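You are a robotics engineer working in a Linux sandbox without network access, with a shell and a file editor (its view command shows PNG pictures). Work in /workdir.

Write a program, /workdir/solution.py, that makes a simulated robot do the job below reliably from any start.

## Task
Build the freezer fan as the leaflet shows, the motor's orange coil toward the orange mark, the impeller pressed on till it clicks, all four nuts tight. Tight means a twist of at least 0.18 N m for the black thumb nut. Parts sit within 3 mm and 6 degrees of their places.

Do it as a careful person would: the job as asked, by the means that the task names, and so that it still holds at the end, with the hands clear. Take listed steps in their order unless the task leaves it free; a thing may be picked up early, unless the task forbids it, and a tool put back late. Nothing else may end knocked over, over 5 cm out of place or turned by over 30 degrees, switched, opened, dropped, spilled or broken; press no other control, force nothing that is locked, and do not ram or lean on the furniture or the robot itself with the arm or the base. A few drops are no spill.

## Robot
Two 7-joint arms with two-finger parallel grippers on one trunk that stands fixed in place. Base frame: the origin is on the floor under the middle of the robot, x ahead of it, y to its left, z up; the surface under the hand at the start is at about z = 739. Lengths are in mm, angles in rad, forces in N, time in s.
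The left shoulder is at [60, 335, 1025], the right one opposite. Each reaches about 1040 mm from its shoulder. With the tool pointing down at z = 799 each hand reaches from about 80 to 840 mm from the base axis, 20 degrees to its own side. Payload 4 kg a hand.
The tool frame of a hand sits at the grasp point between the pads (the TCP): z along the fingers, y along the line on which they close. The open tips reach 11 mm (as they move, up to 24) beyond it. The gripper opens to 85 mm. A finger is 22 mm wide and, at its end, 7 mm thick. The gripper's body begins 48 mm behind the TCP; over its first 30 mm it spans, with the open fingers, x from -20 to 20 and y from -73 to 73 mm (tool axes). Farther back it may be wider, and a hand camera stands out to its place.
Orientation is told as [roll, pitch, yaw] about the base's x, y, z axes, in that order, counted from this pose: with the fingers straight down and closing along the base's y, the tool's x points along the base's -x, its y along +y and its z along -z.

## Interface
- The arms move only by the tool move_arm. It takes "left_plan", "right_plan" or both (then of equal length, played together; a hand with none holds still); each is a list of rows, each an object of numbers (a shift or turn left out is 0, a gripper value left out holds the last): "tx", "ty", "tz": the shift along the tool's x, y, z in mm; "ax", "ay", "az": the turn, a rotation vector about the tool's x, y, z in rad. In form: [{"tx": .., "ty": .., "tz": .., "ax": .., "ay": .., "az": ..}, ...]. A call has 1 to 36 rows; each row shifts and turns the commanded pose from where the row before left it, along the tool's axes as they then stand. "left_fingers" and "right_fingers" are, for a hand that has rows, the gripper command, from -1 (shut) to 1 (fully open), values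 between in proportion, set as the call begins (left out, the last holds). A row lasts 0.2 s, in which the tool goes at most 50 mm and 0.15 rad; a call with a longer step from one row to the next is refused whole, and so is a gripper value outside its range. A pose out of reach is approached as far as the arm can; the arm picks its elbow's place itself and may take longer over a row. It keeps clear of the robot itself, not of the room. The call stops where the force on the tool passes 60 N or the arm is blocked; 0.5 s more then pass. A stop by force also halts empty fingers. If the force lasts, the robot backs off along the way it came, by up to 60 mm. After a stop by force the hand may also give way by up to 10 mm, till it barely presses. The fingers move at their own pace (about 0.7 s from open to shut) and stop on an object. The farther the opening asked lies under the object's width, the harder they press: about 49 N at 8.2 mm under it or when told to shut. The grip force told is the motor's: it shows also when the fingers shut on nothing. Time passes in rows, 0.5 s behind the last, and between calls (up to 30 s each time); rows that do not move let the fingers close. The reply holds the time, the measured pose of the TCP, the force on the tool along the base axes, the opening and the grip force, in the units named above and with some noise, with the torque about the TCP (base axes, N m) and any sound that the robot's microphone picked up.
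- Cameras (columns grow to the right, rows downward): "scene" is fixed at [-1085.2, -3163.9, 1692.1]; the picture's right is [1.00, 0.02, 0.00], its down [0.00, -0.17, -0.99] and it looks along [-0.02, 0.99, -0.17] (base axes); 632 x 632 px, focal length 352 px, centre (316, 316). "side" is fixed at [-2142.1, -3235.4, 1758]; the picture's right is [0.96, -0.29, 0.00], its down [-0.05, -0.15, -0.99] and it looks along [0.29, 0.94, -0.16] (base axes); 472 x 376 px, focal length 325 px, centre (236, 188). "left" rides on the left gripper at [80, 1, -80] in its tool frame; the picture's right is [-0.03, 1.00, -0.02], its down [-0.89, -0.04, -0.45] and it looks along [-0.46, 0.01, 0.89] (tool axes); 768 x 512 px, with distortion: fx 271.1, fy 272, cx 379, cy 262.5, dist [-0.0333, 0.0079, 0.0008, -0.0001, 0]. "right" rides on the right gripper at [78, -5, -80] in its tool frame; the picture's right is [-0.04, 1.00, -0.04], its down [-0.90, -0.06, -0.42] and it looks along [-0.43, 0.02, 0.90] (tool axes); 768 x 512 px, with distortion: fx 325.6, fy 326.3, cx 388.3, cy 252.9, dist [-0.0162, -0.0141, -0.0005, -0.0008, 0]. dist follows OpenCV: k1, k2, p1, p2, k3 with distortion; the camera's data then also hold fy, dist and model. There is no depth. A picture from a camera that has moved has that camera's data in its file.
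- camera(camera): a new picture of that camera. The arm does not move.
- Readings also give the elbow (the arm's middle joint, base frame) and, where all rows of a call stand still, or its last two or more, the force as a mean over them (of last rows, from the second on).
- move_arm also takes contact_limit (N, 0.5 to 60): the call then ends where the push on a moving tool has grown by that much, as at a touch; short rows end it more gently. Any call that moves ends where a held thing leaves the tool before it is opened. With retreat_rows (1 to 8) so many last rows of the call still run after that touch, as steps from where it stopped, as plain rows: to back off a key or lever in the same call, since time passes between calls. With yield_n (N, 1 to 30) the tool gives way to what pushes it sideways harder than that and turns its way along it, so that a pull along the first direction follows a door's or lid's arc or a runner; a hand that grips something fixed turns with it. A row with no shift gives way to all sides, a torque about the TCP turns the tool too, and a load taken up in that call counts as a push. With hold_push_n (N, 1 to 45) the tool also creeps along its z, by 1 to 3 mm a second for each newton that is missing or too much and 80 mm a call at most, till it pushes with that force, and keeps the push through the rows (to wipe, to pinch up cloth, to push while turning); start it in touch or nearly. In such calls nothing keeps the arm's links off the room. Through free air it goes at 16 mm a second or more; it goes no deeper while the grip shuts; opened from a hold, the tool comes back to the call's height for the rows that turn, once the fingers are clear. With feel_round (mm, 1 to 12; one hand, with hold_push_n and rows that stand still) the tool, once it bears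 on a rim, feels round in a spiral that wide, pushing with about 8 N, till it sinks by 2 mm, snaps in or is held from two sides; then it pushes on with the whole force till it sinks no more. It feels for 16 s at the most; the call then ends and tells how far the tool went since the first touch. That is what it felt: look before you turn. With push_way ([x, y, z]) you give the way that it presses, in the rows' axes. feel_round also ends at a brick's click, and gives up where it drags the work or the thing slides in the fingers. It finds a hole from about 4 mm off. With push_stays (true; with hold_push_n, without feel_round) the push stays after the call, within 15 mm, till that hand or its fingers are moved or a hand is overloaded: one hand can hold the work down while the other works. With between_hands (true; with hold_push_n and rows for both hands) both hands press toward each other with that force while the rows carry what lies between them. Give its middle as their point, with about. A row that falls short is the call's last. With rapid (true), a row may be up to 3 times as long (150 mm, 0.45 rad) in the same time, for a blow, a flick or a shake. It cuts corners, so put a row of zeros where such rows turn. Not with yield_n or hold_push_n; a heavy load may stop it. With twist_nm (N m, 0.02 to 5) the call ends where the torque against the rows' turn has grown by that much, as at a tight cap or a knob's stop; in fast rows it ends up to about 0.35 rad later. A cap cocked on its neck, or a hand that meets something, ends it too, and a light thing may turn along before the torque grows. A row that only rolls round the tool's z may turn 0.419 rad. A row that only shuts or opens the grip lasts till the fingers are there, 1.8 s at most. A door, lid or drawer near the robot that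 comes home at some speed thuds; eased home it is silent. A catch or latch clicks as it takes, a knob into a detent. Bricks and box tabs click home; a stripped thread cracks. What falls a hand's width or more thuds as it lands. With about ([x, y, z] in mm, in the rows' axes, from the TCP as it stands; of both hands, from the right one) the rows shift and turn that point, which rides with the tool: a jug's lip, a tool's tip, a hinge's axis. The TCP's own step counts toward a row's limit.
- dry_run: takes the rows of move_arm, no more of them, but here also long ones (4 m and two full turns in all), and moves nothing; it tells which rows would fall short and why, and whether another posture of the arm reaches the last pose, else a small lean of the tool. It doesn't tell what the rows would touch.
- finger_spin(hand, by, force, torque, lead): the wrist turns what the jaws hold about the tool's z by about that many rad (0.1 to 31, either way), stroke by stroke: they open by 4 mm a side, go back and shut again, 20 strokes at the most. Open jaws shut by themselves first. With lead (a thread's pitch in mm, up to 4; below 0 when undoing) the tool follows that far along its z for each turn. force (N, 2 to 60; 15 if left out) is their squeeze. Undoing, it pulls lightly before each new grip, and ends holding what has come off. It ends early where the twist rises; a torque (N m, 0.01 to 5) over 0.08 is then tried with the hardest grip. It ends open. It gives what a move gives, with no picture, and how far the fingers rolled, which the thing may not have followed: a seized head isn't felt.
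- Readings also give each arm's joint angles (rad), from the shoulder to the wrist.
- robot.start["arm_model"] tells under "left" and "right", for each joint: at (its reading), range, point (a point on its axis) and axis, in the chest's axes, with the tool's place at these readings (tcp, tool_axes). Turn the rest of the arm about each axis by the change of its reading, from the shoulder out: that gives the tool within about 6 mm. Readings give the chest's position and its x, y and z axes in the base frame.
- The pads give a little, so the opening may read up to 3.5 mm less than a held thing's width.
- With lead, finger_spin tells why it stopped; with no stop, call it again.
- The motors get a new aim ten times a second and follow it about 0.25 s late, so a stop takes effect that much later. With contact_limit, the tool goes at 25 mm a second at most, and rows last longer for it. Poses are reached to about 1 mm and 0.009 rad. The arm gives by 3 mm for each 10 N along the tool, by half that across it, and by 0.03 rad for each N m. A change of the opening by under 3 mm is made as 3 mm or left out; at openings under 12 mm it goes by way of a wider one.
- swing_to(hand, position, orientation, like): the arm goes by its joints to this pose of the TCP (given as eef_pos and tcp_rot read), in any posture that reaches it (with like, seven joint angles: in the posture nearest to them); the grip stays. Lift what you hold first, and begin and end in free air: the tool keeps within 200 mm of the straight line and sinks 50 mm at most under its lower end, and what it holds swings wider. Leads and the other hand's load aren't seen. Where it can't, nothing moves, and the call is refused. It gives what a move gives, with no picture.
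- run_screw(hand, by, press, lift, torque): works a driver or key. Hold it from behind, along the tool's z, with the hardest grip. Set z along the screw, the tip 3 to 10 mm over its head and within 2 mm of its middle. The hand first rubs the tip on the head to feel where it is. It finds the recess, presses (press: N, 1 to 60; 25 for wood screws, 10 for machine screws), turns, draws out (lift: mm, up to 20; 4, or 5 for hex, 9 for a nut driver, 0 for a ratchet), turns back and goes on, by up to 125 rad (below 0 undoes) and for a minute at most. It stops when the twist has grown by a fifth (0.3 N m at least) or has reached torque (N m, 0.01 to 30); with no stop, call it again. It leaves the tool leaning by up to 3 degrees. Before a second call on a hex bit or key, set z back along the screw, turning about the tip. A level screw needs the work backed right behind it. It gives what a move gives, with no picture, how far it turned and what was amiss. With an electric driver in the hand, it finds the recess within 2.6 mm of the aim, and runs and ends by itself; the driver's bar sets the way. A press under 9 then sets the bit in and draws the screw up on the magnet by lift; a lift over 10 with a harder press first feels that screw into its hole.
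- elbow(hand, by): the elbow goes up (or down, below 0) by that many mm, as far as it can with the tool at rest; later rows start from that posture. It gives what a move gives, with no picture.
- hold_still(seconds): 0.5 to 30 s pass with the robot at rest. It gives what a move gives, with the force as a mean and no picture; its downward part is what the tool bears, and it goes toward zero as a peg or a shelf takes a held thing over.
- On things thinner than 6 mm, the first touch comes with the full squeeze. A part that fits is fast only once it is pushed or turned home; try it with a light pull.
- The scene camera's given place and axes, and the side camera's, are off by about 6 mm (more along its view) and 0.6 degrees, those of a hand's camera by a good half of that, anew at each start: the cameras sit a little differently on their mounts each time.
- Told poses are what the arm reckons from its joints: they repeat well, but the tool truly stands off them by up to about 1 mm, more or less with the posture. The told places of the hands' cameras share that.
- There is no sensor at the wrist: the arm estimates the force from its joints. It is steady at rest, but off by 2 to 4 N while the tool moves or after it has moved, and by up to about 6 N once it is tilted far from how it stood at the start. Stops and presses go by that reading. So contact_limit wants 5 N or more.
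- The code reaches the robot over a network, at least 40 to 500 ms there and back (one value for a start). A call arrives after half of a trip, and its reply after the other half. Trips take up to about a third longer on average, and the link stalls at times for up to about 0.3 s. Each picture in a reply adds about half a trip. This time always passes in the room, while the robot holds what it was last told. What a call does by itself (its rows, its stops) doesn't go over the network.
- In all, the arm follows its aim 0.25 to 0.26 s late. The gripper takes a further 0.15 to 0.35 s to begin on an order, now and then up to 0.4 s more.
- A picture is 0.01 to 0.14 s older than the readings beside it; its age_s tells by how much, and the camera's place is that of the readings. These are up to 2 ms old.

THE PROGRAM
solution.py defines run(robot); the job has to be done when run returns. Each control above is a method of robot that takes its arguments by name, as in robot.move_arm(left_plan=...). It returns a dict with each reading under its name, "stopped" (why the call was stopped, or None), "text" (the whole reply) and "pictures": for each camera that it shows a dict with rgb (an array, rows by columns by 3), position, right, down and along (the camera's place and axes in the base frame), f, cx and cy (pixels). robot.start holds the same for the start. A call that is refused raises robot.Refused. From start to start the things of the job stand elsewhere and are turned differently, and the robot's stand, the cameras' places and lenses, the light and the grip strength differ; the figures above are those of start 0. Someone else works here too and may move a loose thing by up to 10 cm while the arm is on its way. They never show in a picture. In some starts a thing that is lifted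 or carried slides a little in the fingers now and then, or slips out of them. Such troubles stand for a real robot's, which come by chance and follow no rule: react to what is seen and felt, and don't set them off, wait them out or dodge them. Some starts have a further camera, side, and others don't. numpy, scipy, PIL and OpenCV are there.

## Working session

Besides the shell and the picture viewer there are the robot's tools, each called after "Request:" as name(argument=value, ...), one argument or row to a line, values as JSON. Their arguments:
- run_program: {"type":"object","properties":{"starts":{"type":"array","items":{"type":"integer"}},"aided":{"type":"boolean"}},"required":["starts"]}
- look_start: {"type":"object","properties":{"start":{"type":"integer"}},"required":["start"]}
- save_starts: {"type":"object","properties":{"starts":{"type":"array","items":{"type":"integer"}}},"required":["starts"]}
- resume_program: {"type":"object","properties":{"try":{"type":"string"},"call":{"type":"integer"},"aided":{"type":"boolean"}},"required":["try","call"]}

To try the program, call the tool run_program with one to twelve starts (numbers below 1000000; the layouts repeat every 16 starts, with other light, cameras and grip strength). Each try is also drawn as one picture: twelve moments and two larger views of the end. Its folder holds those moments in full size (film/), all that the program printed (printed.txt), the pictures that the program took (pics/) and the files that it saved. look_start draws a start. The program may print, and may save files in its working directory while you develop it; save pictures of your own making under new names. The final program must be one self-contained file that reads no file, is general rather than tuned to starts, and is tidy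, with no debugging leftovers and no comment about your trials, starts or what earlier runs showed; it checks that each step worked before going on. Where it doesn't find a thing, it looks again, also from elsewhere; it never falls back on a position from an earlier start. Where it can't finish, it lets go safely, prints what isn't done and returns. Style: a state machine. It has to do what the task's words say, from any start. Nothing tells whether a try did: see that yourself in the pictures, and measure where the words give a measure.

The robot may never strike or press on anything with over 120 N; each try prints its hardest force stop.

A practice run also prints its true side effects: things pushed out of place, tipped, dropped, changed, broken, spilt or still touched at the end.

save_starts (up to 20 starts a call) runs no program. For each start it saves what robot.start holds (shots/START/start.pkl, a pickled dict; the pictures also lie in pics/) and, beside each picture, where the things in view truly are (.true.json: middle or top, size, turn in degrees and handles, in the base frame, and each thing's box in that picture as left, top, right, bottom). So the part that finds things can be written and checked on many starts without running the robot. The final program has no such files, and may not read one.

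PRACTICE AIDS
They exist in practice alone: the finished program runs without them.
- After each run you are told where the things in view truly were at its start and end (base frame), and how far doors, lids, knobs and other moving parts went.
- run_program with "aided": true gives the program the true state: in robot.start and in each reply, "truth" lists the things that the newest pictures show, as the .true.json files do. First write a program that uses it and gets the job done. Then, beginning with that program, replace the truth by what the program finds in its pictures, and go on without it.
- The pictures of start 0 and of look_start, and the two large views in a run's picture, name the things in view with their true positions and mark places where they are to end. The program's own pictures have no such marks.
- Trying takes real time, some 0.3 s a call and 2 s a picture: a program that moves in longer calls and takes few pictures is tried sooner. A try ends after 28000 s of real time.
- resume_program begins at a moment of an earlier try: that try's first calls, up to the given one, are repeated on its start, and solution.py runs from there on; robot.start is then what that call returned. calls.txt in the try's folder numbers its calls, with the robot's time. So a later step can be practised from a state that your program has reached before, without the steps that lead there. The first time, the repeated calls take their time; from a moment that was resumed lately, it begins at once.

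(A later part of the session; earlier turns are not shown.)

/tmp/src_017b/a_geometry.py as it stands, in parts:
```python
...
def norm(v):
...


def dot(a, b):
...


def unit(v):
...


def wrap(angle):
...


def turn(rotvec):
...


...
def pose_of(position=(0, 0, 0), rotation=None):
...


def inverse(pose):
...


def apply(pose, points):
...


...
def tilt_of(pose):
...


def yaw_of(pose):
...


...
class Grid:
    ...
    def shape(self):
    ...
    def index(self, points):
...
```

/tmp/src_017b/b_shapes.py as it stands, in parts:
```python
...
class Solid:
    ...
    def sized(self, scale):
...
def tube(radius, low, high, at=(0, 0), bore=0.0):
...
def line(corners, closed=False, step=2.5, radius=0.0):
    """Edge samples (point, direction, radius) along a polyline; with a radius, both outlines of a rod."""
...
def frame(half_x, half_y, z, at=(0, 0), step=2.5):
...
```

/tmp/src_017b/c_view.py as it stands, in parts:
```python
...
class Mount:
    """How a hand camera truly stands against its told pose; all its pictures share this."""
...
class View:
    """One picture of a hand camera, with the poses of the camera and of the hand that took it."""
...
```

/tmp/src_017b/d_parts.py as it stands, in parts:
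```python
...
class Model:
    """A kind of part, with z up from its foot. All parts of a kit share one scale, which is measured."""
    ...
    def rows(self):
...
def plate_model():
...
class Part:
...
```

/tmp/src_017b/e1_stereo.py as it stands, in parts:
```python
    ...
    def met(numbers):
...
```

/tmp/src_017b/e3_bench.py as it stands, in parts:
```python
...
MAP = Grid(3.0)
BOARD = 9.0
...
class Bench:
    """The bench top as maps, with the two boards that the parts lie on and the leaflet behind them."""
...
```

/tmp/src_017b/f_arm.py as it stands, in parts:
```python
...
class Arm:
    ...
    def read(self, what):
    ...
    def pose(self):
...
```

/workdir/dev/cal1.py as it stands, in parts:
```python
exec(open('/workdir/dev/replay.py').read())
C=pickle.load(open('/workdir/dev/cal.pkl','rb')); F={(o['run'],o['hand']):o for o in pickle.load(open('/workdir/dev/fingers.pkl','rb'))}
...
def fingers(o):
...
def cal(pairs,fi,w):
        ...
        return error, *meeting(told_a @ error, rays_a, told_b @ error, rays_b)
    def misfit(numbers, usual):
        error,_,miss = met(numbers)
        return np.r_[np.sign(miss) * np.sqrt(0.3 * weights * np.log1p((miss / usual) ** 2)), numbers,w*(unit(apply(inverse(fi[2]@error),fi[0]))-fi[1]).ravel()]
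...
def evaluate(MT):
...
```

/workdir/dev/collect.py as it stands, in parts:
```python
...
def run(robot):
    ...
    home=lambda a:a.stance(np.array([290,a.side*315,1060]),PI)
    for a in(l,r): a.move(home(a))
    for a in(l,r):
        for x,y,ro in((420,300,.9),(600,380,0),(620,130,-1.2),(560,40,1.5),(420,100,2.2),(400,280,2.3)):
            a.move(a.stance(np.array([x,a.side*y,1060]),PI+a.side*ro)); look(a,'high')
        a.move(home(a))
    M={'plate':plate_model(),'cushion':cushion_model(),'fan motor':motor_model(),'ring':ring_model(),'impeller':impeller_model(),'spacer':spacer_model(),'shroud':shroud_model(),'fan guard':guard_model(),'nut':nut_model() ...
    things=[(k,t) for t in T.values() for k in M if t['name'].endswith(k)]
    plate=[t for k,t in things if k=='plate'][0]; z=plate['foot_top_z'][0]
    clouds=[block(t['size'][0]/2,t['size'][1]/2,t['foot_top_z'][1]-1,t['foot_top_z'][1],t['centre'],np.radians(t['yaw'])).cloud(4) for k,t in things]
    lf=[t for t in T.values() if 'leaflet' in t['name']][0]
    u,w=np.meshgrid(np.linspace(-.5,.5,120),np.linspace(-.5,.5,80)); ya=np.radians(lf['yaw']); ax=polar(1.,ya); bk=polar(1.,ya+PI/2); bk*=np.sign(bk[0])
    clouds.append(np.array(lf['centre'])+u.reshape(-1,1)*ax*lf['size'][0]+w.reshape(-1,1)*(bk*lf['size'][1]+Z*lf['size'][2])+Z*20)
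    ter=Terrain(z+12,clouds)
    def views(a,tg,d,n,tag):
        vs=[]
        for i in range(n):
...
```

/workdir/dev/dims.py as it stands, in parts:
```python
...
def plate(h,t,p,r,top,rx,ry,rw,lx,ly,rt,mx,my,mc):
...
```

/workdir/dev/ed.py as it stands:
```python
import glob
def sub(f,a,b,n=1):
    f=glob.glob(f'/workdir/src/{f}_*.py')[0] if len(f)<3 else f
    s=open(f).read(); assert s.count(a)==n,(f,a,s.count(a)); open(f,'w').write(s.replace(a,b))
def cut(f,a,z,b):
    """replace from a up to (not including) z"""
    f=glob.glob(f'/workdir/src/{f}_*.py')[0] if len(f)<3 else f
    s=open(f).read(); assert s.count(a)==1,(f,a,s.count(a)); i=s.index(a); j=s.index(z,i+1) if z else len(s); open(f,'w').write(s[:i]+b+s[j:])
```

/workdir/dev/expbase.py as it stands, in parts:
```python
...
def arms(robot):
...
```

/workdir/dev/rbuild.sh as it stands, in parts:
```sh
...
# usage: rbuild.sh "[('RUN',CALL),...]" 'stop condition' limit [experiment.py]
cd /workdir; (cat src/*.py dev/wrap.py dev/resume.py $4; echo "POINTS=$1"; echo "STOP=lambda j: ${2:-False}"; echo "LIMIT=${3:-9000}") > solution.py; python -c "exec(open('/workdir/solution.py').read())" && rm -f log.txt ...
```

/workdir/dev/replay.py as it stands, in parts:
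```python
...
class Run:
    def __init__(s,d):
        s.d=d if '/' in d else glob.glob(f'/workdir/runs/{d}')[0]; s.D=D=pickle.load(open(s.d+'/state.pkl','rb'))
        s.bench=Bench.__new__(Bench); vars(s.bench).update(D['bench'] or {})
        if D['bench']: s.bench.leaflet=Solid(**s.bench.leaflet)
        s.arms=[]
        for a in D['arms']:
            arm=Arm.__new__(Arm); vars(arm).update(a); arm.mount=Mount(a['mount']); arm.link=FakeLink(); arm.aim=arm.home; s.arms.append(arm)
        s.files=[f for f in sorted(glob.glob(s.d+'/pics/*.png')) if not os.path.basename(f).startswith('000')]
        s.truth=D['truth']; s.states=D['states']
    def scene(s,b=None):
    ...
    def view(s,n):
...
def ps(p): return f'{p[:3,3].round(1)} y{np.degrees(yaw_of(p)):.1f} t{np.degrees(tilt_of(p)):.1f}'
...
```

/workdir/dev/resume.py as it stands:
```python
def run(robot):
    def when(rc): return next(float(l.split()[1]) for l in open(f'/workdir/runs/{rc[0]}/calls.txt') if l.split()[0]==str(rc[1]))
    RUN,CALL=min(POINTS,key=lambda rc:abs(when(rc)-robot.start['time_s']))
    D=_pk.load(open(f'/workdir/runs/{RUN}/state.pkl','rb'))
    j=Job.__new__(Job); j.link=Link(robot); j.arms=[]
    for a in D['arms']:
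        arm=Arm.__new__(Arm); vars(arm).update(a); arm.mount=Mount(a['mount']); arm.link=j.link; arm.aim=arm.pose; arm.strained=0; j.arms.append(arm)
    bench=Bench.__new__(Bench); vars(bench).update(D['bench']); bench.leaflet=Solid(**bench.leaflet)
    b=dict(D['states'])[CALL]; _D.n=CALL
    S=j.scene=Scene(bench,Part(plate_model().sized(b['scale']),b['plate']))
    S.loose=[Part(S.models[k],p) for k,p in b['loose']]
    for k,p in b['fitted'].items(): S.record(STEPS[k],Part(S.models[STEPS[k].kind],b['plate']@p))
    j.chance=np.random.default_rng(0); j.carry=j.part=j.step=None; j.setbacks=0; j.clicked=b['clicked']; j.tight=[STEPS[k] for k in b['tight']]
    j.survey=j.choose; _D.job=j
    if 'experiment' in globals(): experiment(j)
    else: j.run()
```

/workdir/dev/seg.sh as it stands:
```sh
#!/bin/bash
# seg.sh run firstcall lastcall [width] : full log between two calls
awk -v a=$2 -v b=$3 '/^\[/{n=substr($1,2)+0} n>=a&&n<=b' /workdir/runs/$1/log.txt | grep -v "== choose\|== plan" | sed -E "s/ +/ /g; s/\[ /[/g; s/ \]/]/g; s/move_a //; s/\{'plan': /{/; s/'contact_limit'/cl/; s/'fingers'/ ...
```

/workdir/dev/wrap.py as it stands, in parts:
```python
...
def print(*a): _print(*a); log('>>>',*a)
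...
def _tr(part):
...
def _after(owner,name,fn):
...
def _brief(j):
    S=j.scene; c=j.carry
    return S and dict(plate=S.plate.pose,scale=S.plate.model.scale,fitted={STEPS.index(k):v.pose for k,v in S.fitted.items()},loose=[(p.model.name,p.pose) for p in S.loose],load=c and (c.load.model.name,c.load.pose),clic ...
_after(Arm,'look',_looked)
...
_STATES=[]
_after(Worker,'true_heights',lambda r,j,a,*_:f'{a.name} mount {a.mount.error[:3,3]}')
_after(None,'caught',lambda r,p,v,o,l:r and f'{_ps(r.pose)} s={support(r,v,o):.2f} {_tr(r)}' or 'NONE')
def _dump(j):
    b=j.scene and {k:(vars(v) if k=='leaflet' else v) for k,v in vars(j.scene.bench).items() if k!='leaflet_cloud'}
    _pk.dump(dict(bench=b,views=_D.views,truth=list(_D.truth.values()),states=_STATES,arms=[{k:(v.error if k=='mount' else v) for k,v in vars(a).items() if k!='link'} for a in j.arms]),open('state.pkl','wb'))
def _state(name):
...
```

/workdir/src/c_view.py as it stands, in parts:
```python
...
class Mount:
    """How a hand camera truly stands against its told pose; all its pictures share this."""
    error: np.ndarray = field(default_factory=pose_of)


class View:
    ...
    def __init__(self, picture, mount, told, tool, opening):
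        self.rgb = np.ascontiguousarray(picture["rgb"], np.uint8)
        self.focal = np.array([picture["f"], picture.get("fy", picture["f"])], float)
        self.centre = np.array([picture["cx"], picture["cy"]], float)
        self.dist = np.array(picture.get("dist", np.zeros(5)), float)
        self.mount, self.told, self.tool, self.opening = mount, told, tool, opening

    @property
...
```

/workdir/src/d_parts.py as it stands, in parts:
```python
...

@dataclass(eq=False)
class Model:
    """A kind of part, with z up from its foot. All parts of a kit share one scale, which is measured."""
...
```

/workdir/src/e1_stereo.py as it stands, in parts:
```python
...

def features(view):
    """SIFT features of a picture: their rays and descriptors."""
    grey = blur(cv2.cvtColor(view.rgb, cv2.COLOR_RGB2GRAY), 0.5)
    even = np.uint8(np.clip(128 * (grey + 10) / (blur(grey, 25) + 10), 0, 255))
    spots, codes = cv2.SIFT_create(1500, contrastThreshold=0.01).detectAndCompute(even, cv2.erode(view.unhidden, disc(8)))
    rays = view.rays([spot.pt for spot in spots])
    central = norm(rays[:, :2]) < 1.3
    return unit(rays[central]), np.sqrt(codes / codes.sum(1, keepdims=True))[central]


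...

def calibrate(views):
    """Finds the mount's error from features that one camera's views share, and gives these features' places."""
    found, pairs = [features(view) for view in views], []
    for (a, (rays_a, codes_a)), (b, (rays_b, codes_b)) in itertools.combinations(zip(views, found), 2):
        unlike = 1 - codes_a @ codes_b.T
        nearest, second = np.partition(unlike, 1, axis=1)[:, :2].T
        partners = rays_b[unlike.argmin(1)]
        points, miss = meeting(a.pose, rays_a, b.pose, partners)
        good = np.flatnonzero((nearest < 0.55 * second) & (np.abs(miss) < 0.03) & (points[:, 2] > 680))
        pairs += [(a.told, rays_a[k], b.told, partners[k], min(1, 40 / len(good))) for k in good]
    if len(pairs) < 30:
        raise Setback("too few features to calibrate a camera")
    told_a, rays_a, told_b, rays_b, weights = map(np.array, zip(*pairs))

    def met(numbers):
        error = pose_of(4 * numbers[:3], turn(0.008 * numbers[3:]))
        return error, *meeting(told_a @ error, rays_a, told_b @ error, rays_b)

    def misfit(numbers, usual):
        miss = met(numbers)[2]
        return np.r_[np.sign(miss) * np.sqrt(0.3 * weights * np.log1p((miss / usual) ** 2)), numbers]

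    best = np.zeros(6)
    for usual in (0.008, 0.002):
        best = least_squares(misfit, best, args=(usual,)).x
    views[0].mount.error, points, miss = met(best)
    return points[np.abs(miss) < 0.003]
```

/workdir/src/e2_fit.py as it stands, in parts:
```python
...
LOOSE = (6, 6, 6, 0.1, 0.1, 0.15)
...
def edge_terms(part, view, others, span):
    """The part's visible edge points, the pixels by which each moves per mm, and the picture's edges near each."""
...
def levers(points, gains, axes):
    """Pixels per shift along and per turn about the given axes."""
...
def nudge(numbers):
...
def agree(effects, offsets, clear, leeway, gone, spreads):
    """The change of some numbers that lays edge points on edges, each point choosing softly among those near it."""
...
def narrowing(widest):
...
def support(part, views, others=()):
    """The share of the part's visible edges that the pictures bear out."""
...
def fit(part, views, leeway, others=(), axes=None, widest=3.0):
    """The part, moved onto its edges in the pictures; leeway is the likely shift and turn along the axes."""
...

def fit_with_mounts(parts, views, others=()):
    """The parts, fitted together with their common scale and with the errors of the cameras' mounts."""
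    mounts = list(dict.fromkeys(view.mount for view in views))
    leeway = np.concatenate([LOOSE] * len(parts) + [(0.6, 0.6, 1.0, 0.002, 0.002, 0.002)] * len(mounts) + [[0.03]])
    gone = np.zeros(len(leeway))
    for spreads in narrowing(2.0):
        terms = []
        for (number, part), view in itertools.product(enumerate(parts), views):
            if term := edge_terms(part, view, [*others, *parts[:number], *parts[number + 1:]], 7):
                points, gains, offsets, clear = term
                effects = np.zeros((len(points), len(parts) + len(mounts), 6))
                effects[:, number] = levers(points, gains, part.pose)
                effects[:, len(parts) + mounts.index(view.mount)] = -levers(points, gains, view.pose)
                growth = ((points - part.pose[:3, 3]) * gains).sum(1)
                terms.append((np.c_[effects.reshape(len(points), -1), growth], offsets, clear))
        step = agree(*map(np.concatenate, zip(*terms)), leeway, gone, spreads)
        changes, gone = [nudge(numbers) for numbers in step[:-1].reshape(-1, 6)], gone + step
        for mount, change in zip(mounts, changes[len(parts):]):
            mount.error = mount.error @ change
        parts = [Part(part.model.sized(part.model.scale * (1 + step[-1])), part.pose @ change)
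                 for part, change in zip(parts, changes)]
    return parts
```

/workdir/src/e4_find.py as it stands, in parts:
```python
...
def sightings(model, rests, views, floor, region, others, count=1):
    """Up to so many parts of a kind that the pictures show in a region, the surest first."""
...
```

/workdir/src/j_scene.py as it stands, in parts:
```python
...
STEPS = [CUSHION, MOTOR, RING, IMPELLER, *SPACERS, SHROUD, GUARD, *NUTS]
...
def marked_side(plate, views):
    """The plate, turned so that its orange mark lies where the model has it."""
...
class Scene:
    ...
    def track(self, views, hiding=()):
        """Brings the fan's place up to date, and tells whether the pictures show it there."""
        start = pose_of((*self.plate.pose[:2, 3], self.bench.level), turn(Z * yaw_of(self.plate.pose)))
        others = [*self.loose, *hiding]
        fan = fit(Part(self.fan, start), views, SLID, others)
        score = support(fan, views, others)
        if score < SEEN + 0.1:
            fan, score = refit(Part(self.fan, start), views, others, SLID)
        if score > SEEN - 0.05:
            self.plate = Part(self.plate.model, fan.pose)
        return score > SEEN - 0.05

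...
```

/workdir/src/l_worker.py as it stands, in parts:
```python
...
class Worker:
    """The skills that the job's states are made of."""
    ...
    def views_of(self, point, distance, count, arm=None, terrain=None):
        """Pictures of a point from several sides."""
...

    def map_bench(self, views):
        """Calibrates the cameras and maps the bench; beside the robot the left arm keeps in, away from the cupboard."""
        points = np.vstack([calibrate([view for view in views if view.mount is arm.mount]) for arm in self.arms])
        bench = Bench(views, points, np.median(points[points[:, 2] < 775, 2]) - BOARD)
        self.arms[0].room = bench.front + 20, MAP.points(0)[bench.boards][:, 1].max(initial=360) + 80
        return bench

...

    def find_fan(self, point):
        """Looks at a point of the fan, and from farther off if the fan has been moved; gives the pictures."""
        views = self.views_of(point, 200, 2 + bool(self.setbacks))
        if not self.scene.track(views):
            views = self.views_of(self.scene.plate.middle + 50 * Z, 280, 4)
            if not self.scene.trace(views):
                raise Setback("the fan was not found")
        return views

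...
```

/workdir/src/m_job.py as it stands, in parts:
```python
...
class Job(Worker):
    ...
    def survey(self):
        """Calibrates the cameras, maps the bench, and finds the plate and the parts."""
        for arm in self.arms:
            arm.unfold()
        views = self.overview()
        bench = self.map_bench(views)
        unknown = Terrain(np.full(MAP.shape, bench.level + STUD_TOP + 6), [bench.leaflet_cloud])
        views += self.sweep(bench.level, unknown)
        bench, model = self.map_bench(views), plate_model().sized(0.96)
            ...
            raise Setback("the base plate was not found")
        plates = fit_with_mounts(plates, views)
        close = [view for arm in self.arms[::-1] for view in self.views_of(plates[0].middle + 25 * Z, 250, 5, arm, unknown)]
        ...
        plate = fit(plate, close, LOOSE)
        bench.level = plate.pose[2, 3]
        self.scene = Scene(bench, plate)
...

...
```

```bash
cd /workdir && cat > dev/cal2.py <<'E'
__name__='x'; exec(open('/workdir/dev/cal1.py').read())
def fit_scale(part, views):
    leeway, gone = (*LOOSE, 0.03), np.zeros(7)
    for spreads in narrowing(2.0):
        points, gains, offsets, clear = map(np.concatenate, zip(*filter(None, (edge_terms(part, view, (), 7) for view in views))))
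        step = agree(np.c_[levers(points, gains, part.pose), dot(points - part.pose[:3, 3], gains)], offsets, clear, leeway, gone, spreads)
        part, gone = Part(part.model.sized(part.model.scale * (1 + step[6])), part.pose @ nudge(step)), gone + step
    return part
MT={}
for run,c in C.items():
    R=Run(run); S=R.scene()
    for arm in R.arms:
        hand=arm.name; o=F[run,hand]; fi=fingers(o); pairs=c['pairs'][hand]
        MT[run,hand]={f'w{w}':cal(pairs,fi,w) for w in (120,250)}
        arm.mount.error=MT[run,hand]['w250']
    V=[R.view(n) for n in range(31,41)]
    p=fit_scale(S.plate,V); t=[t for t in R.truth if 'plate' in t['name']][0]; tz=(t['centre'][2]+np.mean(t['foot_top_z']))/2-p.model.scale*57.05
    Q=[fit(p,[v for v in V if v.hand==h],LOOSE) for h in('left','right')]
    print(run,'scale %.4f was %.4f'%(p.model.scale,S.plate.model.scale),'size',t['size'],'z %+.1f'%(p.pose[2,3]-tz),'L %+.1f R %+.1f'%tuple(q.pose[2,3]-tz for q in Q),'dxy',(Q[0].pose-Q[1].pose)[:2,3],'tilt',np.degrees([tilt_of(q.pose) for q in Q]))
evaluate(MT)
E
time python dev/cal2.py
```

```text
017_start160 scale 0.9675 was 0.9675 size [155.0, 155.0, 110.0] z +0.5 L +1.0 R +0.1 dxy [ 0.54 -0.47] tilt [0.25 0.13]
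017_start164 scale 0.9357 was 0.9356 size [150.0, 150.0, 107.0] z +0.1 L +0.3 R -0.1 dxy [-1.19  0.33] tilt [0.13 0.17]
017_start165 scale 0.9251 was 0.9256 size [148.0, 148.0, 106.0] z +0.1 L +0.2 R +0.2 dxy [-1.36 -0.39] tilt [0.04 0.23]
017_start167 scale 0.9964 was 0.9957 size [159.0, 159.0, 113.0] z +0.1 L -0.2 R +0.6 dxy [-0.15 -0.5 ] tilt [0.13 0.06]
017_start168 scale 0.9448 was 0.9434 size [151.0, 151.0, 108.0] z -0.3 L -0.1 R -0.7 dxy [ 0.51 -1.26] tilt [0.08 0.16]
017_start169 scale 0.9436 was 0.9470 size [151.0, 151.0, 108.0] z -0.7 L -0.9 R -0.2 dxy [0.51 1.13] tilt [0.17 0.12]
017_start170 scale 0.9253 was 0.9260 size [148.0, 148.0, 106.0] z +0.2 L -0.0 R +0.1 dxy [-0.26 -0.81] tilt [0.1 0.2]
017_start171 scale 0.9501 was 0.9488 size [152.0, 152.0, 108.0] z +0.4 L +0.1 R +0.4 dxy [-0.69 -1.34] tilt [0.19 0.17]
017_start172 scale 0.9774 was 0.9784 size [157.0, 157.0, 112.0] z +0.2 L +0.2 R +0.1 dxy [-0.36 -0.05] tilt [0.14 0.09]
017_start174 scale 0.9760 was 0.9779 size [156.0, 156.0, 111.0] z -0.3 L -0.3 R -0.2 dxy [-0.76  0.7 ] tilt [0.05 0.12]
018_start164 scale 0.9362 was 0.9356 size [150.0, 150.0, 107.0] z +0.2 L +0.4 R +0.0 dxy [-1.11  0.45] tilt [0.17 0.14]
018_start165 scale 0.9254 was 0.9258 size [148.0, 148.0, 106.0] z -0.0 L -0.2 R +0.1 dxy [-1.67 -0.45] tilt [0.01 0.23]
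018_start168 scale 0.9437 was 0.9433 size [151.0, 151.0, 108.0] z -0.0 L +0.1 R -0.3 dxy [ 0.6  -1.09] tilt [0.07 0.15]
018_start171 scale 0.9500 was 0.9490 size [152.0, 152.0, 108.0] z +0.4 L -0.1 R +0.4 dxy [-0.67 -1.4 ] tilt [0.17 0.19]
018_start173 scale 0.9962 was 0.9970 size [159.0, 159.0, 114.0] z +0.7 L +0.9 R +0.6 dxy [0.23 0.42] tilt [0.22 0.09]
018_start177 scale 0.9665 was 0.9661 size [155.0, 155.0, 110.0] z -0.1 L -0.2 R -0.1 dxy [ 0.03 -1.08] tilt [0.14 0.05]
018_start178 scale 0.9544 was 0.9562 size [153.0, 153.0, 109.0] z -0.2 L -1.4 R +0.6 dxy [-0.99 -0.32] tilt [0.09 0.24]
018_start179 scale 0.9411 was 0.9382 size [151.0, 151.0, 107.0] z +0.5 L +0.8 R -0.5 dxy [-0.06 -2.45] tilt [0.27 0.29]
018_start182 scale 0.9246 was 0.9236 size [148.0, 148.0, 105.0] z +0.5 L +0.3 R +0.6 dxy [-0.28 -0.68] tilt [0.18 0.26]
018_start191 scale 0.9832 was 0.9844 size [157.0, 157.0, 112.0] z -0.4 L -0.5 R -0.3 dxy [0.3  0.06] tilt [0.19 0.14]
                           w120             w250
7_start160 r 9  -0.5 1.0 0.738 |  -0.5 1.0 0.738 |
7_start160 l 6  +0.7 0.8 0.713 |  +0.9 0.8 0.713 |
7_start164 l 9  +0.1 1.3 0.720 |  +0.1 1.3 0.694 |
7_start164 r 3  -0.3 2.0 0.734 |  -0.3 1.9 0.729 |
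7_start165 l 9  +0.5 0.7 0.726 |  +0.5 0.7 0.723 |
7_start165 r 7  +0.4 0.8 0.685 |  +0.4 0.8 0.688 |
7_start167 l 8  -0.5 0.7 0.748 |  -0.3 0.7 0.751 |
7_start167 r 6  +0.0 0.7 0.725 |  +0.1 0.7 0.727 |
7_start168 l 8  +0.1 0.4 0.807 |  +0.3 0.4 0.808 |
7_start168 r 5  -0.3 1.1 0.765 |  -0.2 1.1 0.759 |
7_start169 l 8  -0.5 1.2 0.775 |  -0.5 1.2 0.776 |
7_start169 r 7  +0.1 0.5 0.733 |  +0.1 0.5 0.736 |
7_start170 l 8  -0.2 0.6 0.736 |  -0.2 0.6 0.734 |
7_start170 r 7  +0.3 1.0 0.760 |  +0.5 1.0 0.762 |
7_start171 l 8  -0.4 0.9 0.717 |  -0.3 0.9 0.720 |
7_start171 r 6  +0.4 1.0 0.714 |  +0.5 1.0 0.724 |
7_start172 l 8  +0.1 0.6 0.770 |  +0.1 0.6 0.774 |
7_start172 r 6  -0.1 0.4 0.726 |  -0.0 0.4 0.728 |
7_start174 l 7  +0.2 0.9 0.739 |  +0.3 0.9 0.749 |
7_start174 r 8  -0.0 1.0 0.765 |  -0.0 1.0 0.764 |
8_start164 l 9  +0.3 1.2 0.719 |  +0.3 1.2 0.704 |
8_start164 r 6  -0.1 1.7 0.706 |  -0.2 1.7 0.702 |
8_start165 l 9  +0.3 0.8 0.750 |  +0.3 0.8 0.748 |
8_start165 r 7  +0.1 0.7 0.707 |  +0.2 0.7 0.708 |
8_start168 l 8  +0.2 0.4 0.799 |  +0.4 0.5 0.798 |
8_start168 r 6  -0.3 1.0 0.764 |  -0.2 1.0 0.764 |
8_start171 l 8  -0.7 1.0 0.711 |  -0.5 0.9 0.716 |
8_start171 r 6  +0.5 0.9 0.689 |  +0.6 0.9 0.707 |
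8_start173 l 9  +0.1 0.7 0.698 |  +0.1 0.7 0.699 |
8_start173 r 6  +0.0 0.7 0.751 |  +0.1 0.7 0.755 |
8_start177 l 8  -0.1 1.0 0.741 |  -0.1 1.0 0.743 |
8_start177 r 6  -0.0 0.5 0.744 |  +0.1 0.5 0.745 |
8_start178 l 8  -1.3 1.2 0.703 |  -1.4 1.2 0.704 |
8_start178 r 6  +0.6 1.0 0.686 |  +0.7 1.0 0.696 |
8_start179 l 8  +1.2 1.3 0.677 |  +1.4 1.4 0.666 |
8_start179 r 2  -0.1 1.6 0.825 |  -0.1 1.6 0.821 |
8_start182 l 8  +0.0 0.5 0.797 |  +0.1 0.5 0.799 |
8_start182 r 6  +0.6 0.6 0.696 |  +0.6 0.6 0.697 |
8_start191 l 8  -0.0 0.7 0.767 |  +0.1 0.7 0.764 |
8_start191 r 6  +0.4 0.5 0.726 |  +0.4 0.5 0.732 |
w120 mean [-0.086, -0.225, 0.041, 0.736] std [0.54 0.7  0.6  0.08] per arm std [0.43 0.67 0.43 0.04] worst 1.35
w250 mean [-0.09, -0.225, 0.102, 0.736] std [0.54 0.7  0.61 0.08] per arm std [0.44 0.67 0.45 0.04] worst 1.48
real	1m32.762s
user	1m39.761s
sys	0m0.554s
```

```bash
cd /workdir && rm -rf /tmp/src_018 && cp -r src /tmp/src_018 && sed -n 1,40p src/a_geometry.py && cat > /tmp/e.py <<'E'
exec(open('dev/ed.py').read())
sub('d','''@dataclass(eq=False)
class Part:''','''def pads_model():
    """The edges of the wide open pads that a hand's camera sees, in the tool's frame."""
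    ends = [[(11, 49.14, -24), (11, 49.14, 5)], [(11, 44.07, -24), (11, 44.07, 5)], [(-10.68, 42.5, -24), (-10.68, 42.5, 5)],
            [(11, 44.5, -26.8), (11, 48.5, -26.8)], [(11, 43.5, 7.13), (11, 48.5, 7.13)], [(6, 42.5, 10.38), (-6, 42.5, 10.38)]]
    edges = [line(pair * (1, side, 1), step=norm(pair[1] - pair[0]) / 10) for pair in np.array(ends) for side in (1, -1)]
    return Model("pads", "black", [tube(39, -150, -75)], [], edges, [])


@dataclass(eq=False)
class Part:''')
sub('c','''    """How a hand camera truly stands against its told pose; all its pictures share this."""
    error: np.ndarray = field(default_factory=pose_of)
''','''    """What all pictures of a hand camera share."""
    error: np.ndarray = field(default_factory=pose_of)  # how it truly stands against its told pose
    rise: float = 0.0  # by so much its arm reckons things higher than both arms do on average
''')
sub('c','''        self.mount, self.told, self.tool, self.opening = mount, told, tool, opening
''','''        self.picture, self.mount, self.told, self.tool, self.opening = picture, mount, told, tool, opening
''')
sub('e1','''def features(view):''','''@lru_cache(maxsize=40)
def features(view):''')
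sub('e1','''def calibrate(views):
    """Finds the mount's error from features that one camera's views share, and gives these features' places."""
''','''def pad_sights(views):
    """Points of the open pads in the told camera's axes, and the rays on which it truly sees them."""
    told = np.mean([inverse(view.tool) @ view.told for view in views], 0)
    picture = {**views[0].picture, "rgb": np.median([view.rgb for view in views], 0)}
    still = View(picture, views[0].mount, told, pose_of(), views[0].opening)
    still.unhidden = np.ones(still.rgb.shape[:2])
    pads = fit(Part(pads_model(), pose_of()), [still], (1.5, 1.5, 1.5, 0.006, 0.006, 0.006), axes=pose_of(), widest=5.0)
    pads = fit(pads, [still], (3, 3, 3, 0.03, 0.03, 0.03), axes=pose_of(), widest=1.5)
    points = pads.model.rows[:None if support(pads, [still]) > 0.7 else 0:4, :3]
    return apply(inverse(told), points), unit(apply(inverse(still.pose) @ pads.pose, points))


def calibrate(views):
    """Finds the mount's error from the pads and from features that the views share; gives these features' places."""
''')
cut('e1','    def misfit(numbers, usual):','    return points[np.abs(miss)','''    def misfit(numbers, usual, pad_points, pad_rays):
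        error, _, miss = met(numbers)
        return np.r_[np.sign(miss) * np.sqrt(0.3 * weights * np.log1p((miss / usual) ** 2)), numbers,
                     200 * (unit(apply(inverse(error), pad_points)) - pad_rays).ravel()]

    rough = least_squares(misfit, np.zeros(6), args=(0.008, *np.zeros((2, 0, 3)))).x
    views[0].mount.error = met(rough)[0]
    views[0].mount.error, points, miss = met(least_squares(misfit, rough, args=(0.002, *pad_sights(views))).x)
''')
cut('e2','def fit_with_mounts(',None,'''def fit_with_scale(part, views):
    """The part, moved and sized till it lies on its edges in the pictures."""
    gone = np.zeros(7)
    for spreads in narrowing(3.0):
        terms = [term for view in views if (term := edge_terms(part, view, (), 9))]
        points, gains, offsets, clear = map(np.concatenate, zip(*terms))
        effects = np.c_[levers(points, gains, part.pose), dot(points - part.pose[:3, 3], gains)]
        step = agree(effects, offsets, clear, (*LOOSE, 0.03), gone, spreads)
        part, gone = Part(part.model.sized(part.model.scale * (1 + step[6])), part.pose @ nudge(step)), gone + step
    return part


''')
cut('l','    def map_bench(self, views):','    def find_fan(','''    def by_camera(self, views):
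        return [[view for view in views if view.mount is arm.mount] for arm in self.arms]

    def map_bench(self, views):
        """Calibrates the cameras and maps the bench; beside the robot the left arm keeps in, away from the cupboard."""
        points = np.vstack([calibrate(own) for own in self.by_camera(views)])
        bench = Bench(views, points, np.median(points[points[:, 2] < 775, 2]) - BOARD)
        self.arms[0].room = bench.front + 20, MAP.points(0)[bench.boards][:, 1].max(initial=360) + 80
        return bench

    def measure_plate(self, plate, views, terrain):
        """The plate's pose and size from close views of both hands, which also finish the cameras' calibration."""
        close = [view for arm in self.arms[::-1] for view in self.views_of(plate.middle + 25 * Z, 250, 5, arm, terrain)]
        for own in self.by_camera(views + close):
            calibrate(own)
        plate = marked_side(fit_with_scale(plate, close), close)
        for own in self.by_camera(close):
            own[0].mount.rise = fit(plate, own, LOOSE).pose[2, 3] - plate.pose[2, 3]
        return plate

''')
cut('m','        plates = fit_with_mounts(plates, views)','        bench.level = plate','''        plate = self.measure_plate(fit_with_scale(plates[0], views), views, unknown)
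''')
sub('j','''        start = pose_of((*self.plate.pose[:2, 3], self.bench.level), turn(Z * yaw_of(self.plate.pose)))
''','''        level = self.bench.level + views[0].mount.rise
        start = pose_of((*self.plate.pose[:2, 3], level), turn(Z * yaw_of(self.plate.pose)))
''')
sub('dev/wrap.py','''_after(Worker,'true_heights',lambda r,j,a,*_:f'{a.name} mount {a.mount.error[:3,3]}')''','''_after(Worker,'measure_plate',lambda r,j,*_:f'{_ps(r.pose)} scale {r.model.scale:.4f} '+' '.join(f'{a.name} {a.mount.error[:3,3]} {a.mount.rise:.2f}' for a in j.arms)+_tr(r))
_after(None,'pad_sights',lambda r,v:'NO PADS' if not len(r[0]) else '')''')
sub('dev/wrap.py',"arms=[{k:(v.error if k=='mount' else v)","rises=[a.mount.rise for a in j.arms],arms=[{k:(v.error if k=='mount' else v)")
sub('dev/wrap.py',"clicked=j.clicked,","clicked=j.clicked,slides=j.slides,snug=[STEPS.index(k) for k in j.snug],")
sub('dev/resume.py',"    j.survey=j.choose","    j.slides=b.get('slides',1); j.snug=[STEPS[k] for k in b.get('snug',[])]\n    for a,r in zip(j.arms,D.get('rises',(0,0))): a.mount.rise=r\n    j.survey=j.choose")
sub('dev/replay.py',"        s.files=","        for a,r in zip(s.arms,D.get('rises',(0,0))): a.mount.rise=r\n        s.files=")
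E
python /tmp/e.py && cat > dev/t_survey.py <<'E'
exec(open('/workdir/dev/replay.py').read())
_ps=pad_sights; NP=[]
def pad_sights(v): r=_ps(v); NP.append(len(r[0])); return r
for d in [d for p in sys.argv[1:] for d in sorted(glob.glob('/workdir/runs/'+p))]:
    R=Run(d); S=R.scene(); t0=time.time(); NP.clear()
    for a in R.arms: a.mount=Mount()
    V=[R.view(n) for n in range(1,41)]; w=Worker.__new__(Worker); w.arms=R.arms
    w.map_bench(V[:12]); bench=w.map_bench(V[:30]); model=plate_model().sized(.96)
    p=sightings(model,model.faces,V[:30],bench.floor,bench.top,[])[0]; p=fit_with_scale(p,V[:30]); s1=p.model.scale
    w.views_of=lambda pt,dist,n,arm,t:[v for v in V[30:] if v.mount is arm.mount]
    p=w.measure_plate(p,V[:30],None)
    print(d[-12:],NP,'scale %.4f %.4f was %.4f'%(s1,p.model.scale,S.plate.model.scale),ps(inverse(S.plate.pose)@p.pose),'rise',np.round([a.mount.rise for a in R.arms],2),'s %.2f'%support(p,V[30:]),'%.0fs'%(time.time()-t0),flush=True)
E
(python dev/t_survey.py '018*' > /tmp/a.txt & python dev/t_survey.py '017*' > /tmp/b.txt; wait); cat /tmp/a.txt /tmp/b.txt
```

```text
"""Builds the freezer fan in the leaflet's order.

The hand cameras are calibrated on the bench's grain, the parts are found by fitting their edges in
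several pictures, and a state machine (class Job) then fetches, fits and checks one part after another.
Lengths are in mm, angles in rad; a pose is a 4 x 4 matrix in the base frame.
"""
import itertools
from collections import Counter, namedtuple
from dataclasses import dataclass, field, replace
from functools import cache, cached_property, lru_cache

import cv2
import numpy as np
from scipy import ndimage, sparse
from scipy.optimize import least_squares
from scipy.sparse.csgraph import dijkstra
from scipy.spatial.transform import Rotation

# ---------------------------------------------------------------------------------------- geometry

PI, TAU = np.pi, 2 * np.pi
X, Y, Z = np.eye(3)
DOWN = np.diag([-1.0, 1.0, -1.0])


def norm(v):
    return np.linalg.norm(v, axis=-1)


def dot(a, b):
    return (a * b).sum(-1)


def unit(v):
    return v / np.maximum(norm(v), 1e-9)[..., None]


def wrap(angle):
    return (angle + PI) % TAU - PI

018_start164 [30, 30, 30, 30, 30, 30] scale 0.9363 0.9359 was 0.9356 [-0.1 -0.   0.3] y-0.1 t0.1 rise [ 0.19 -0.16] s 0.72 18s
018_start165 [30, 30, 30, 30, 30, 30] scale 0.9257 0.9254 was 0.9258 [-0.  -0.   0.3] y-0.1 t0.0 rise [-0.16  0.08] s 0.67 19s
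018_start168 [30, 30, 30, 30, 30, 30] scale 0.9418 0.9436 was 0.9433 [-0.1 -0.1  0.6] y0.0 t0.0 rise [ 0.1  -0.31] s 0.76 19s
018_start171 [30, 30, 30, 30, 30, 30] scale 0.9506 0.9504 was 0.9490 [-0.   0.2 -0.3] y-0.1 t0.1 rise [-0.49  0.04] s 0.69 16s
018_start173 [30, 30, 30, 30, 30, 30] scale 0.9979 0.9963 was 0.9970 [-0.2  0.   0.6] y-0.1 t0.0 rise [ 0.11 -0.11] s 0.79 17s
018_start177 [30, 30, 30, 30, 30, 30] scale 0.9666 0.9666 was 0.9661 [-0.1 -0.  -0.4] y-0.0 t0.0 rise [0.  0.1] s 0.76 18s
018_start178 [30, 30, 30, 30, 30, 30] scale 0.9576 0.9546 was 0.9562 [-0.2  0.   0.5] y-0.0 t0.1 rise [-1.17  0.8 ] s 0.72 19s
018_start179 [30, 30, 30, 30, 30, 30] scale 0.9376 0.9415 was 0.9382 [-0.2  0.4 -0.5] y-0.1 t0.1 rise [ 0.18 -1.11] s 0.59 18s
018_start182 [30, 30, 30, 30, 30, 30] scale 0.9242 0.9245 was 0.9236 [ 0.1  0.  -0. ] y-0.0 t0.0 rise [-0.16  0.19] s 0.76 20s
018_start191 [30, 30, 30, 30, 30, 30] scale 0.9850 0.9834 was 0.9844 [ 0.  -0.   0.2] y-0.0 t0.0 rise [-0.03  0.2 ] s 0.76 18s
017_start160 [30, 30, 30, 30, 30, 30] scale 0.9672 0.9676 was 0.9675 [-0.2  0.   0.2] y-0.0 t0.1 rise [ 0.51 -0.46] s 0.76 19s
017_start164 [30, 30, 30, 30, 30, 30] scale 0.9363 0.9355 was 0.9356 [-0.3 -0.2  1.2] y-0.1 t0.1 rise [ 0.21 -0.12] s 0.71 18s
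017_start165 [30, 30, 30, 30, 30, 30] scale 0.9254 0.9251 was 0.9256 [ 0.2 -0.   0.5] y-0.1 t0.0 rise [-0.    0.11] s 0.69 18s
017_start167 [30, 30, 30, 30, 30, 30] scale 0.9952 0.9964 was 0.9957 [-0.2  0.3 -0.1] y-0.0 t0.1 rise [-0.32  0.51] s 0.75 18s
017_start168 [30, 30, 30, 30, 30, 30] scale 0.9426 0.9448 was 0.9434 [ 0.2  0.1 -0.6] y-0.0 t0.1 rise [ 0.16 -0.42] s 0.76 17s
017_start169 [30, 30, 30, 30, 30, 30] scale 0.9463 0.9435 was 0.9470 [0.2 0.2 2. ] y0.0 t0.1 rise [-0.16  0.5 ] s 0.73 18s
017_start170 [30, 30, 30, 30, 30, 30] scale 0.9268 0.9253 was 0.9260 [-0.3 -0.1 -0.6] y-0.1 t0.1 rise [-0.21 -0.1 ] s 0.75 18s
017_start171 [30, 30, 30, 30, 30, 30] scale 0.9493 0.9503 was 0.9488 [ 0.3  0.3 -1.7] y-0.0 t0.1 rise [-0.35 -0.  ] s 0.69 17s
017_start172 [30, 30, 30, 30, 30, 30] scale 0.9785 0.9776 was 0.9784 [-0.1  0.1  0.1] y-0.1 t0.1 rise [0.07 0.01] s 0.80 19s
017_start174 [30, 30, 30, 30, 30, 30] scale 0.9775 0.9763 was 0.9779 [-0.1 -0.2  1.4] y-0.1 t0.1 rise [0.04 0.18] s 0.77 18s
```

```bash
cd /workdir && grep -n "pad_sights\|measure_plate\|fit_with_mounts\|true_heights" src/*.py | cut -c1-120; dev/seg.sh 018_start165 104 126 190; echo; dev/seg.sh 018_start171 119 136 190
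```

```text
src/e1_stereo.py:24:def pad_sights(views):
src/e1_stereo.py:61:    views[0].mount.error, points, miss = met(least_squares(misfit, rough, args=(0.002, *pad_sights(v
src/l_worker.py:74:    def measure_plate(self, plate, views, terrain):
src/m_job.py:53:        plate = self.measure_plate(fit_with_scale(plates[0], views), views, unknown)
[104 p43] identify: cushion [400.6 258.1 739.7] y84.0 t0.0 moved 2.5 s=0.69 TRUTH d=[-0.4 0.1 -0.8] y-96.0 t0
[104 p43] plan_carry: left cost 1.31 seat True w4.6 load [0. -20.55 24.61] lean [0.01 0.11] to [576.6 31.5 737.1] y80.7 t0.1
[104 p43] == pick
[105 p43] 239.3 l {33 f: -0.66} [379.5 260.8 788.7] [0.002 0.005 1.466] F [0.7 -0.3 0.4] Mz 0.09 w 14.4 0.1
[107 p44] 240.5 l {2} [379.8 259.4 789.2] [0.002 0.0 1.47] F [0.3 -0.1 0.1] Mz 0.0 w 14.4 0.0
[108 p44] 242.9 l {9 cl: 7.0} [379.7 260.0 769.0] [0.003 0.0 1.47] F [1.1 -0.3 0.7] Mz 0.1 w 14.4 0.2
[109 p44] 245.1 l {5 f: -1.0} [380.1 259.8 769.2] [-0.004 0.0 1.471] F [0.7 -0.1 1.2] Mz 0.16 w 4.8 42.9
[109 p44] == bring
[110 p44] 250.7 l {25} [556.8 34.5 800.0] [-0.002 0.0 1.408] F [-0.4 -0.1 -0.3] Mz -0.1 w 4.1 42.6
[111 p45] track: True [575.9 31.4 730.8] y80.7 t0.1 s=0.86 TRUTH d=[-1.1 -0.5 0.8] y81.0 t0
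[111 p45] in_hand: shift [1.21 2.18 -1.46] turn [0.48 -0.3 -0.14] s=0.64 TRUTH d=[-3.2 -1.5 4.6] y-99.0 t2
[111 p45] line_up: off [-1.13 -0.95 34.87]
[112 p45] 252.7 l {4} [558.2 35.6 778.4] [0.006 0.002 1.409] F [1.1 -0.3 1.4] Mz 0.05 w 4.1 42.5
[113 p46] track: True [575.9 31.1 730.8] y80.7 t0.1 s=0.88 TRUTH d=[-1.1 -0.8 0.7] y81.0 t0
[113 p46] in_hand: shift [0.4 -0.03 -0.05] turn [0.07 -0.3 -0.13] s=0.67 TRUTH d=[-3. -1.8 4.9] y-99.0 t1
[113 p46] line_up: off [0.07 0.08 13.23]
[113 p46] == insert
[114 p46] 254.3 l {2} [558.4 34.7 774.1] [0.009 0.014 1.408] F [0.8 -1.0 3.2] Mz 0.06 w 4.1 42.0
[115 p46] 255.9 l {6 cl: 7.0} [557.8 34.9 771.4] [0.01 0.016 1.398] F [0.7 -2.6 0.7] Mz -0.03 w 4.1 43.5 row 5: TOUCH
[116 p47] track: True [575.9 31.4 730.8] y80.7 t0.1 s=0.91 TRUTH d=[-1. -0.5 0.8] y81.0 t0
[116 p47] in_hand: shift [-0.75 0.21 0.07] turn [0.05 -0.56 -1.97] s=0.53 TRUTH d=[-2.7 -1.2 3.7] y-100.0 t6
[116 p47] line_up: off [-0.64 -0.66 6.09]
[117 p47] 257.7 l {3} [558.7 36.4 776.6] [0.01 0.012 1.4] F [0.2 -0.5 -0.9] Mz 0.03 w 4.1 42.8
[118 p48] track: True [576.2 32.6 730.8] y80.5 t0.1 s=0.90 TRUTH d=[-0.8 -0.4 0.8] y80.0 t0
[118 p48] in_hand: shift [0.39 -0.26 -0.1] turn [0.05 -0.32 0.9] s=0.63 TRUTH d=[-2.6 -1.1 5.] y-100.0 t3
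[118 p48] line_up: off [0.25 -0.62 11.36]
[119 p48] 259.3 l {2} [558.4 36.6 773.0] [0.013 0.032 1.384] F [-0.8 -2.8 2.1] Mz 0.07 w 4.1 42.5
[120 p48] 260.9 l {6 cl: 7.0} [559.0 36.5 771.5] [0.011 0.033 1.384] F [0.3 -3.3 0.3] Mz 0.13 w 4.1 41.9 row 5: TOUCH
[121 p49] track: True [576. 32.5 730.7] y80.5 t0.1 s=0.91 TRUTH d=[-0.9 -0.4 0.7] y80.0 t0
[121 p49] in_hand: shift [-0.68 0.03 0.12] turn [0.02 -0.29 -1.23] s=0.54 TRUTH d=[-2.4 -1. 2.8] y-101.0 t6
[121 p49] line_up: off [0.58 -0.59 6.19]
[122 p49] 262.8 l {3} [559.4 38.8 776.3] [0.012 0.03 1.385] F [-0.2 -1.1 -1.5] Mz -0.06 w 4.1 41.8
[123 p50] track: True [576. 33.3 730.9] y80.4 t0.1 s=0.91 TRUTH d=[-1. -0.7 0.9] y80.0 t0
[123 p50] in_hand: shift [0.48 -0.06 0.25] turn [-0.05 -0.33 0.77] s=0.57 TRUTH d=[-2. -1.1 4.3] y-101.0 t3
[123 p50] line_up: off [0.96 0.59 10.54]
[124 p50] 264.4 l {2} [558.9 38.3 775.6] [0.007 0.03 1.373] F [-0.4 -2.3 2.2] Mz -0.05 w 4.1 42.0
[125 p50] 265.7 l {6 cl: 7.0} [559.1 38.9 775.6] [0.005 0.035 1.375] F [-0.2 -0.3 -0.9] Mz -0.03 w 4.1 42.6 row 4: TOUCH
[126 p51] track: True [576.2 33.1 730.8] y80.4 t0.1 s=0.90 TRUTH d=[-0.8 -0.8 0.8] y80.0 t0
[126 p51] in_hand: shift [0.21 -0.55 0.01] turn [-0.01 -0.02 0.52] s=0.62 TRUTH d=[-2.7 -0.7 3.8] y-101.0 t3
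[126 p51] line_up: off [1.06 0.23 10.1]

[120 p47] 267.5 l {2} [548.3 289.3 791.9] [-0.002 -0.002 1.606] F [0.8 -0.3 -1.7] Mz -0.02 w 14.9 0.1
[121 p47] 269.9 l {9 cl: 7.0} [548.0 290.0 773.6] [-0.002 -0.003 1.615] F [-0.7 0.9 3.8] Mz 0.14 w 14.9 0.4
[122 p47] 272.1 l {5 f: -1.0} [547.8 288.9 773.6] [0.0 -0.002 1.615] F [-0.7 0.0 4.4] Mz 0.07 w 5.0 79.3
[122 p47] == bring
[123 p47] 277.4 l {24} [595.6 80.2 806.9] [0.002 -0.003 3.128] F [0.4 1.5 0.6] Mz -0.13 w 5.0 79.3
[124 p48] track: True [593.7 58.8 736.2] y-0.9 t0.0 s=0.86 TRUTH d=[-0.3 -1.2 1.5] y-1.0 t0
[124 p48] in_hand: shift [0.61 1.04 -0.45] turn [-0.11 -0.02 -0.65] s=0.72 TRUTH d=[-1.6 -1.9 -2.9] y-1.0 t1
[124 p48] line_up: off [1.66 -0.73 33.74]
[125 p48] 279.5 l {4} [594.5 80.7 786.4] [0.002 -0.003 3.119] F [-1.2 0.8 -0.6] Mz 0.11 w 5.0 79.8
[126 p49] track: True [593.6 58.8 736.1] y-0.9 t0.0 s=0.86 TRUTH d=[-0.3 -1.2 1.4] y-1.0 t0
[126 p49] in_hand: shift [0.16 0.19 -0.18] turn [-0.05 -0.04 0.25] s=0.70 TRUTH d=[-1.8 -1.6 -2.2] y-1.0 t1
[126 p49] line_up: off [0.58 -0.43 13.49]
[126 p49] == insert
[127 p49] 281.2 l {2} [594.0 81.0 780.7] [-0.007 0.005 3.119] F [-0.4 0.9 -1.7] Mz 0.11 w 5.0 80.2
[128 p49] 283.2 l {6 cl: 7.0} [594.5 80.7 774.4] [-0.002 0.004 3.119] F [-0.7 0.8 1.7] Mz 0.09 w 5.0 79.3 row 6: TOUCH
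[129 p49] 285.2 l {5 f: -0.65} [594.4 80.7 774.4] [-0.002 0.004 3.119] F [-0.7 0.9 1.2] Mz 0.12 w 14.9 0.1
[129 p49] == check
[130 p49] 286.8 l {4} [594.2 80.7 886.2] [-0.003 0.002 3.119] F [0.7 0.0 -1.0] Mz -0.11 w 14.9 0.1
[131 p49] 288.9 l {8 f: 1.0} [592.1 56.0 875.7] [-0.002 -0.008 3.063] F [-0.6 0.0 -0.7] Mz 0.13 w 85.1 0.1
[133 p50] 294.4 l {24 f: 1.0} [593.8 62.3 875.9] [-0.002 -0.004 0.332] F [-0.6 1.7 -0.5] Mz -0.07 w 85.1 0.1
[134 p51] track: True [594.1 58.9 736.2] y-0.9 t0.1 s=0.81 TRUTH d=[0.1 -1.1 1.5] y-1.0 t0
[134 p51] seated: cushion False off [1.6 0. 0.8] y0.3 t6.1 s=0.55 TRUTH d=[-0.9 -1.1 -1.9] y-1.0 t5
[134 p51] >>> check: the cushion does not sit in its place
[134 p51] == recover
[135 p51] 297.5 r {5 f: -0.76} [289.6 -315.4 1060.2] [0.0 0.0 -3.056] F [1.5 1.2 -0.7] Mz 0.03 w 9.9 0.1
[136 p51] 298.7 l {3 f: 1.0} [604.6 65.6 891.1] [0.0 0.004 0.333] F [-1.6 0.1 0.5] Mz -0.07 w 85.1 0.0
```

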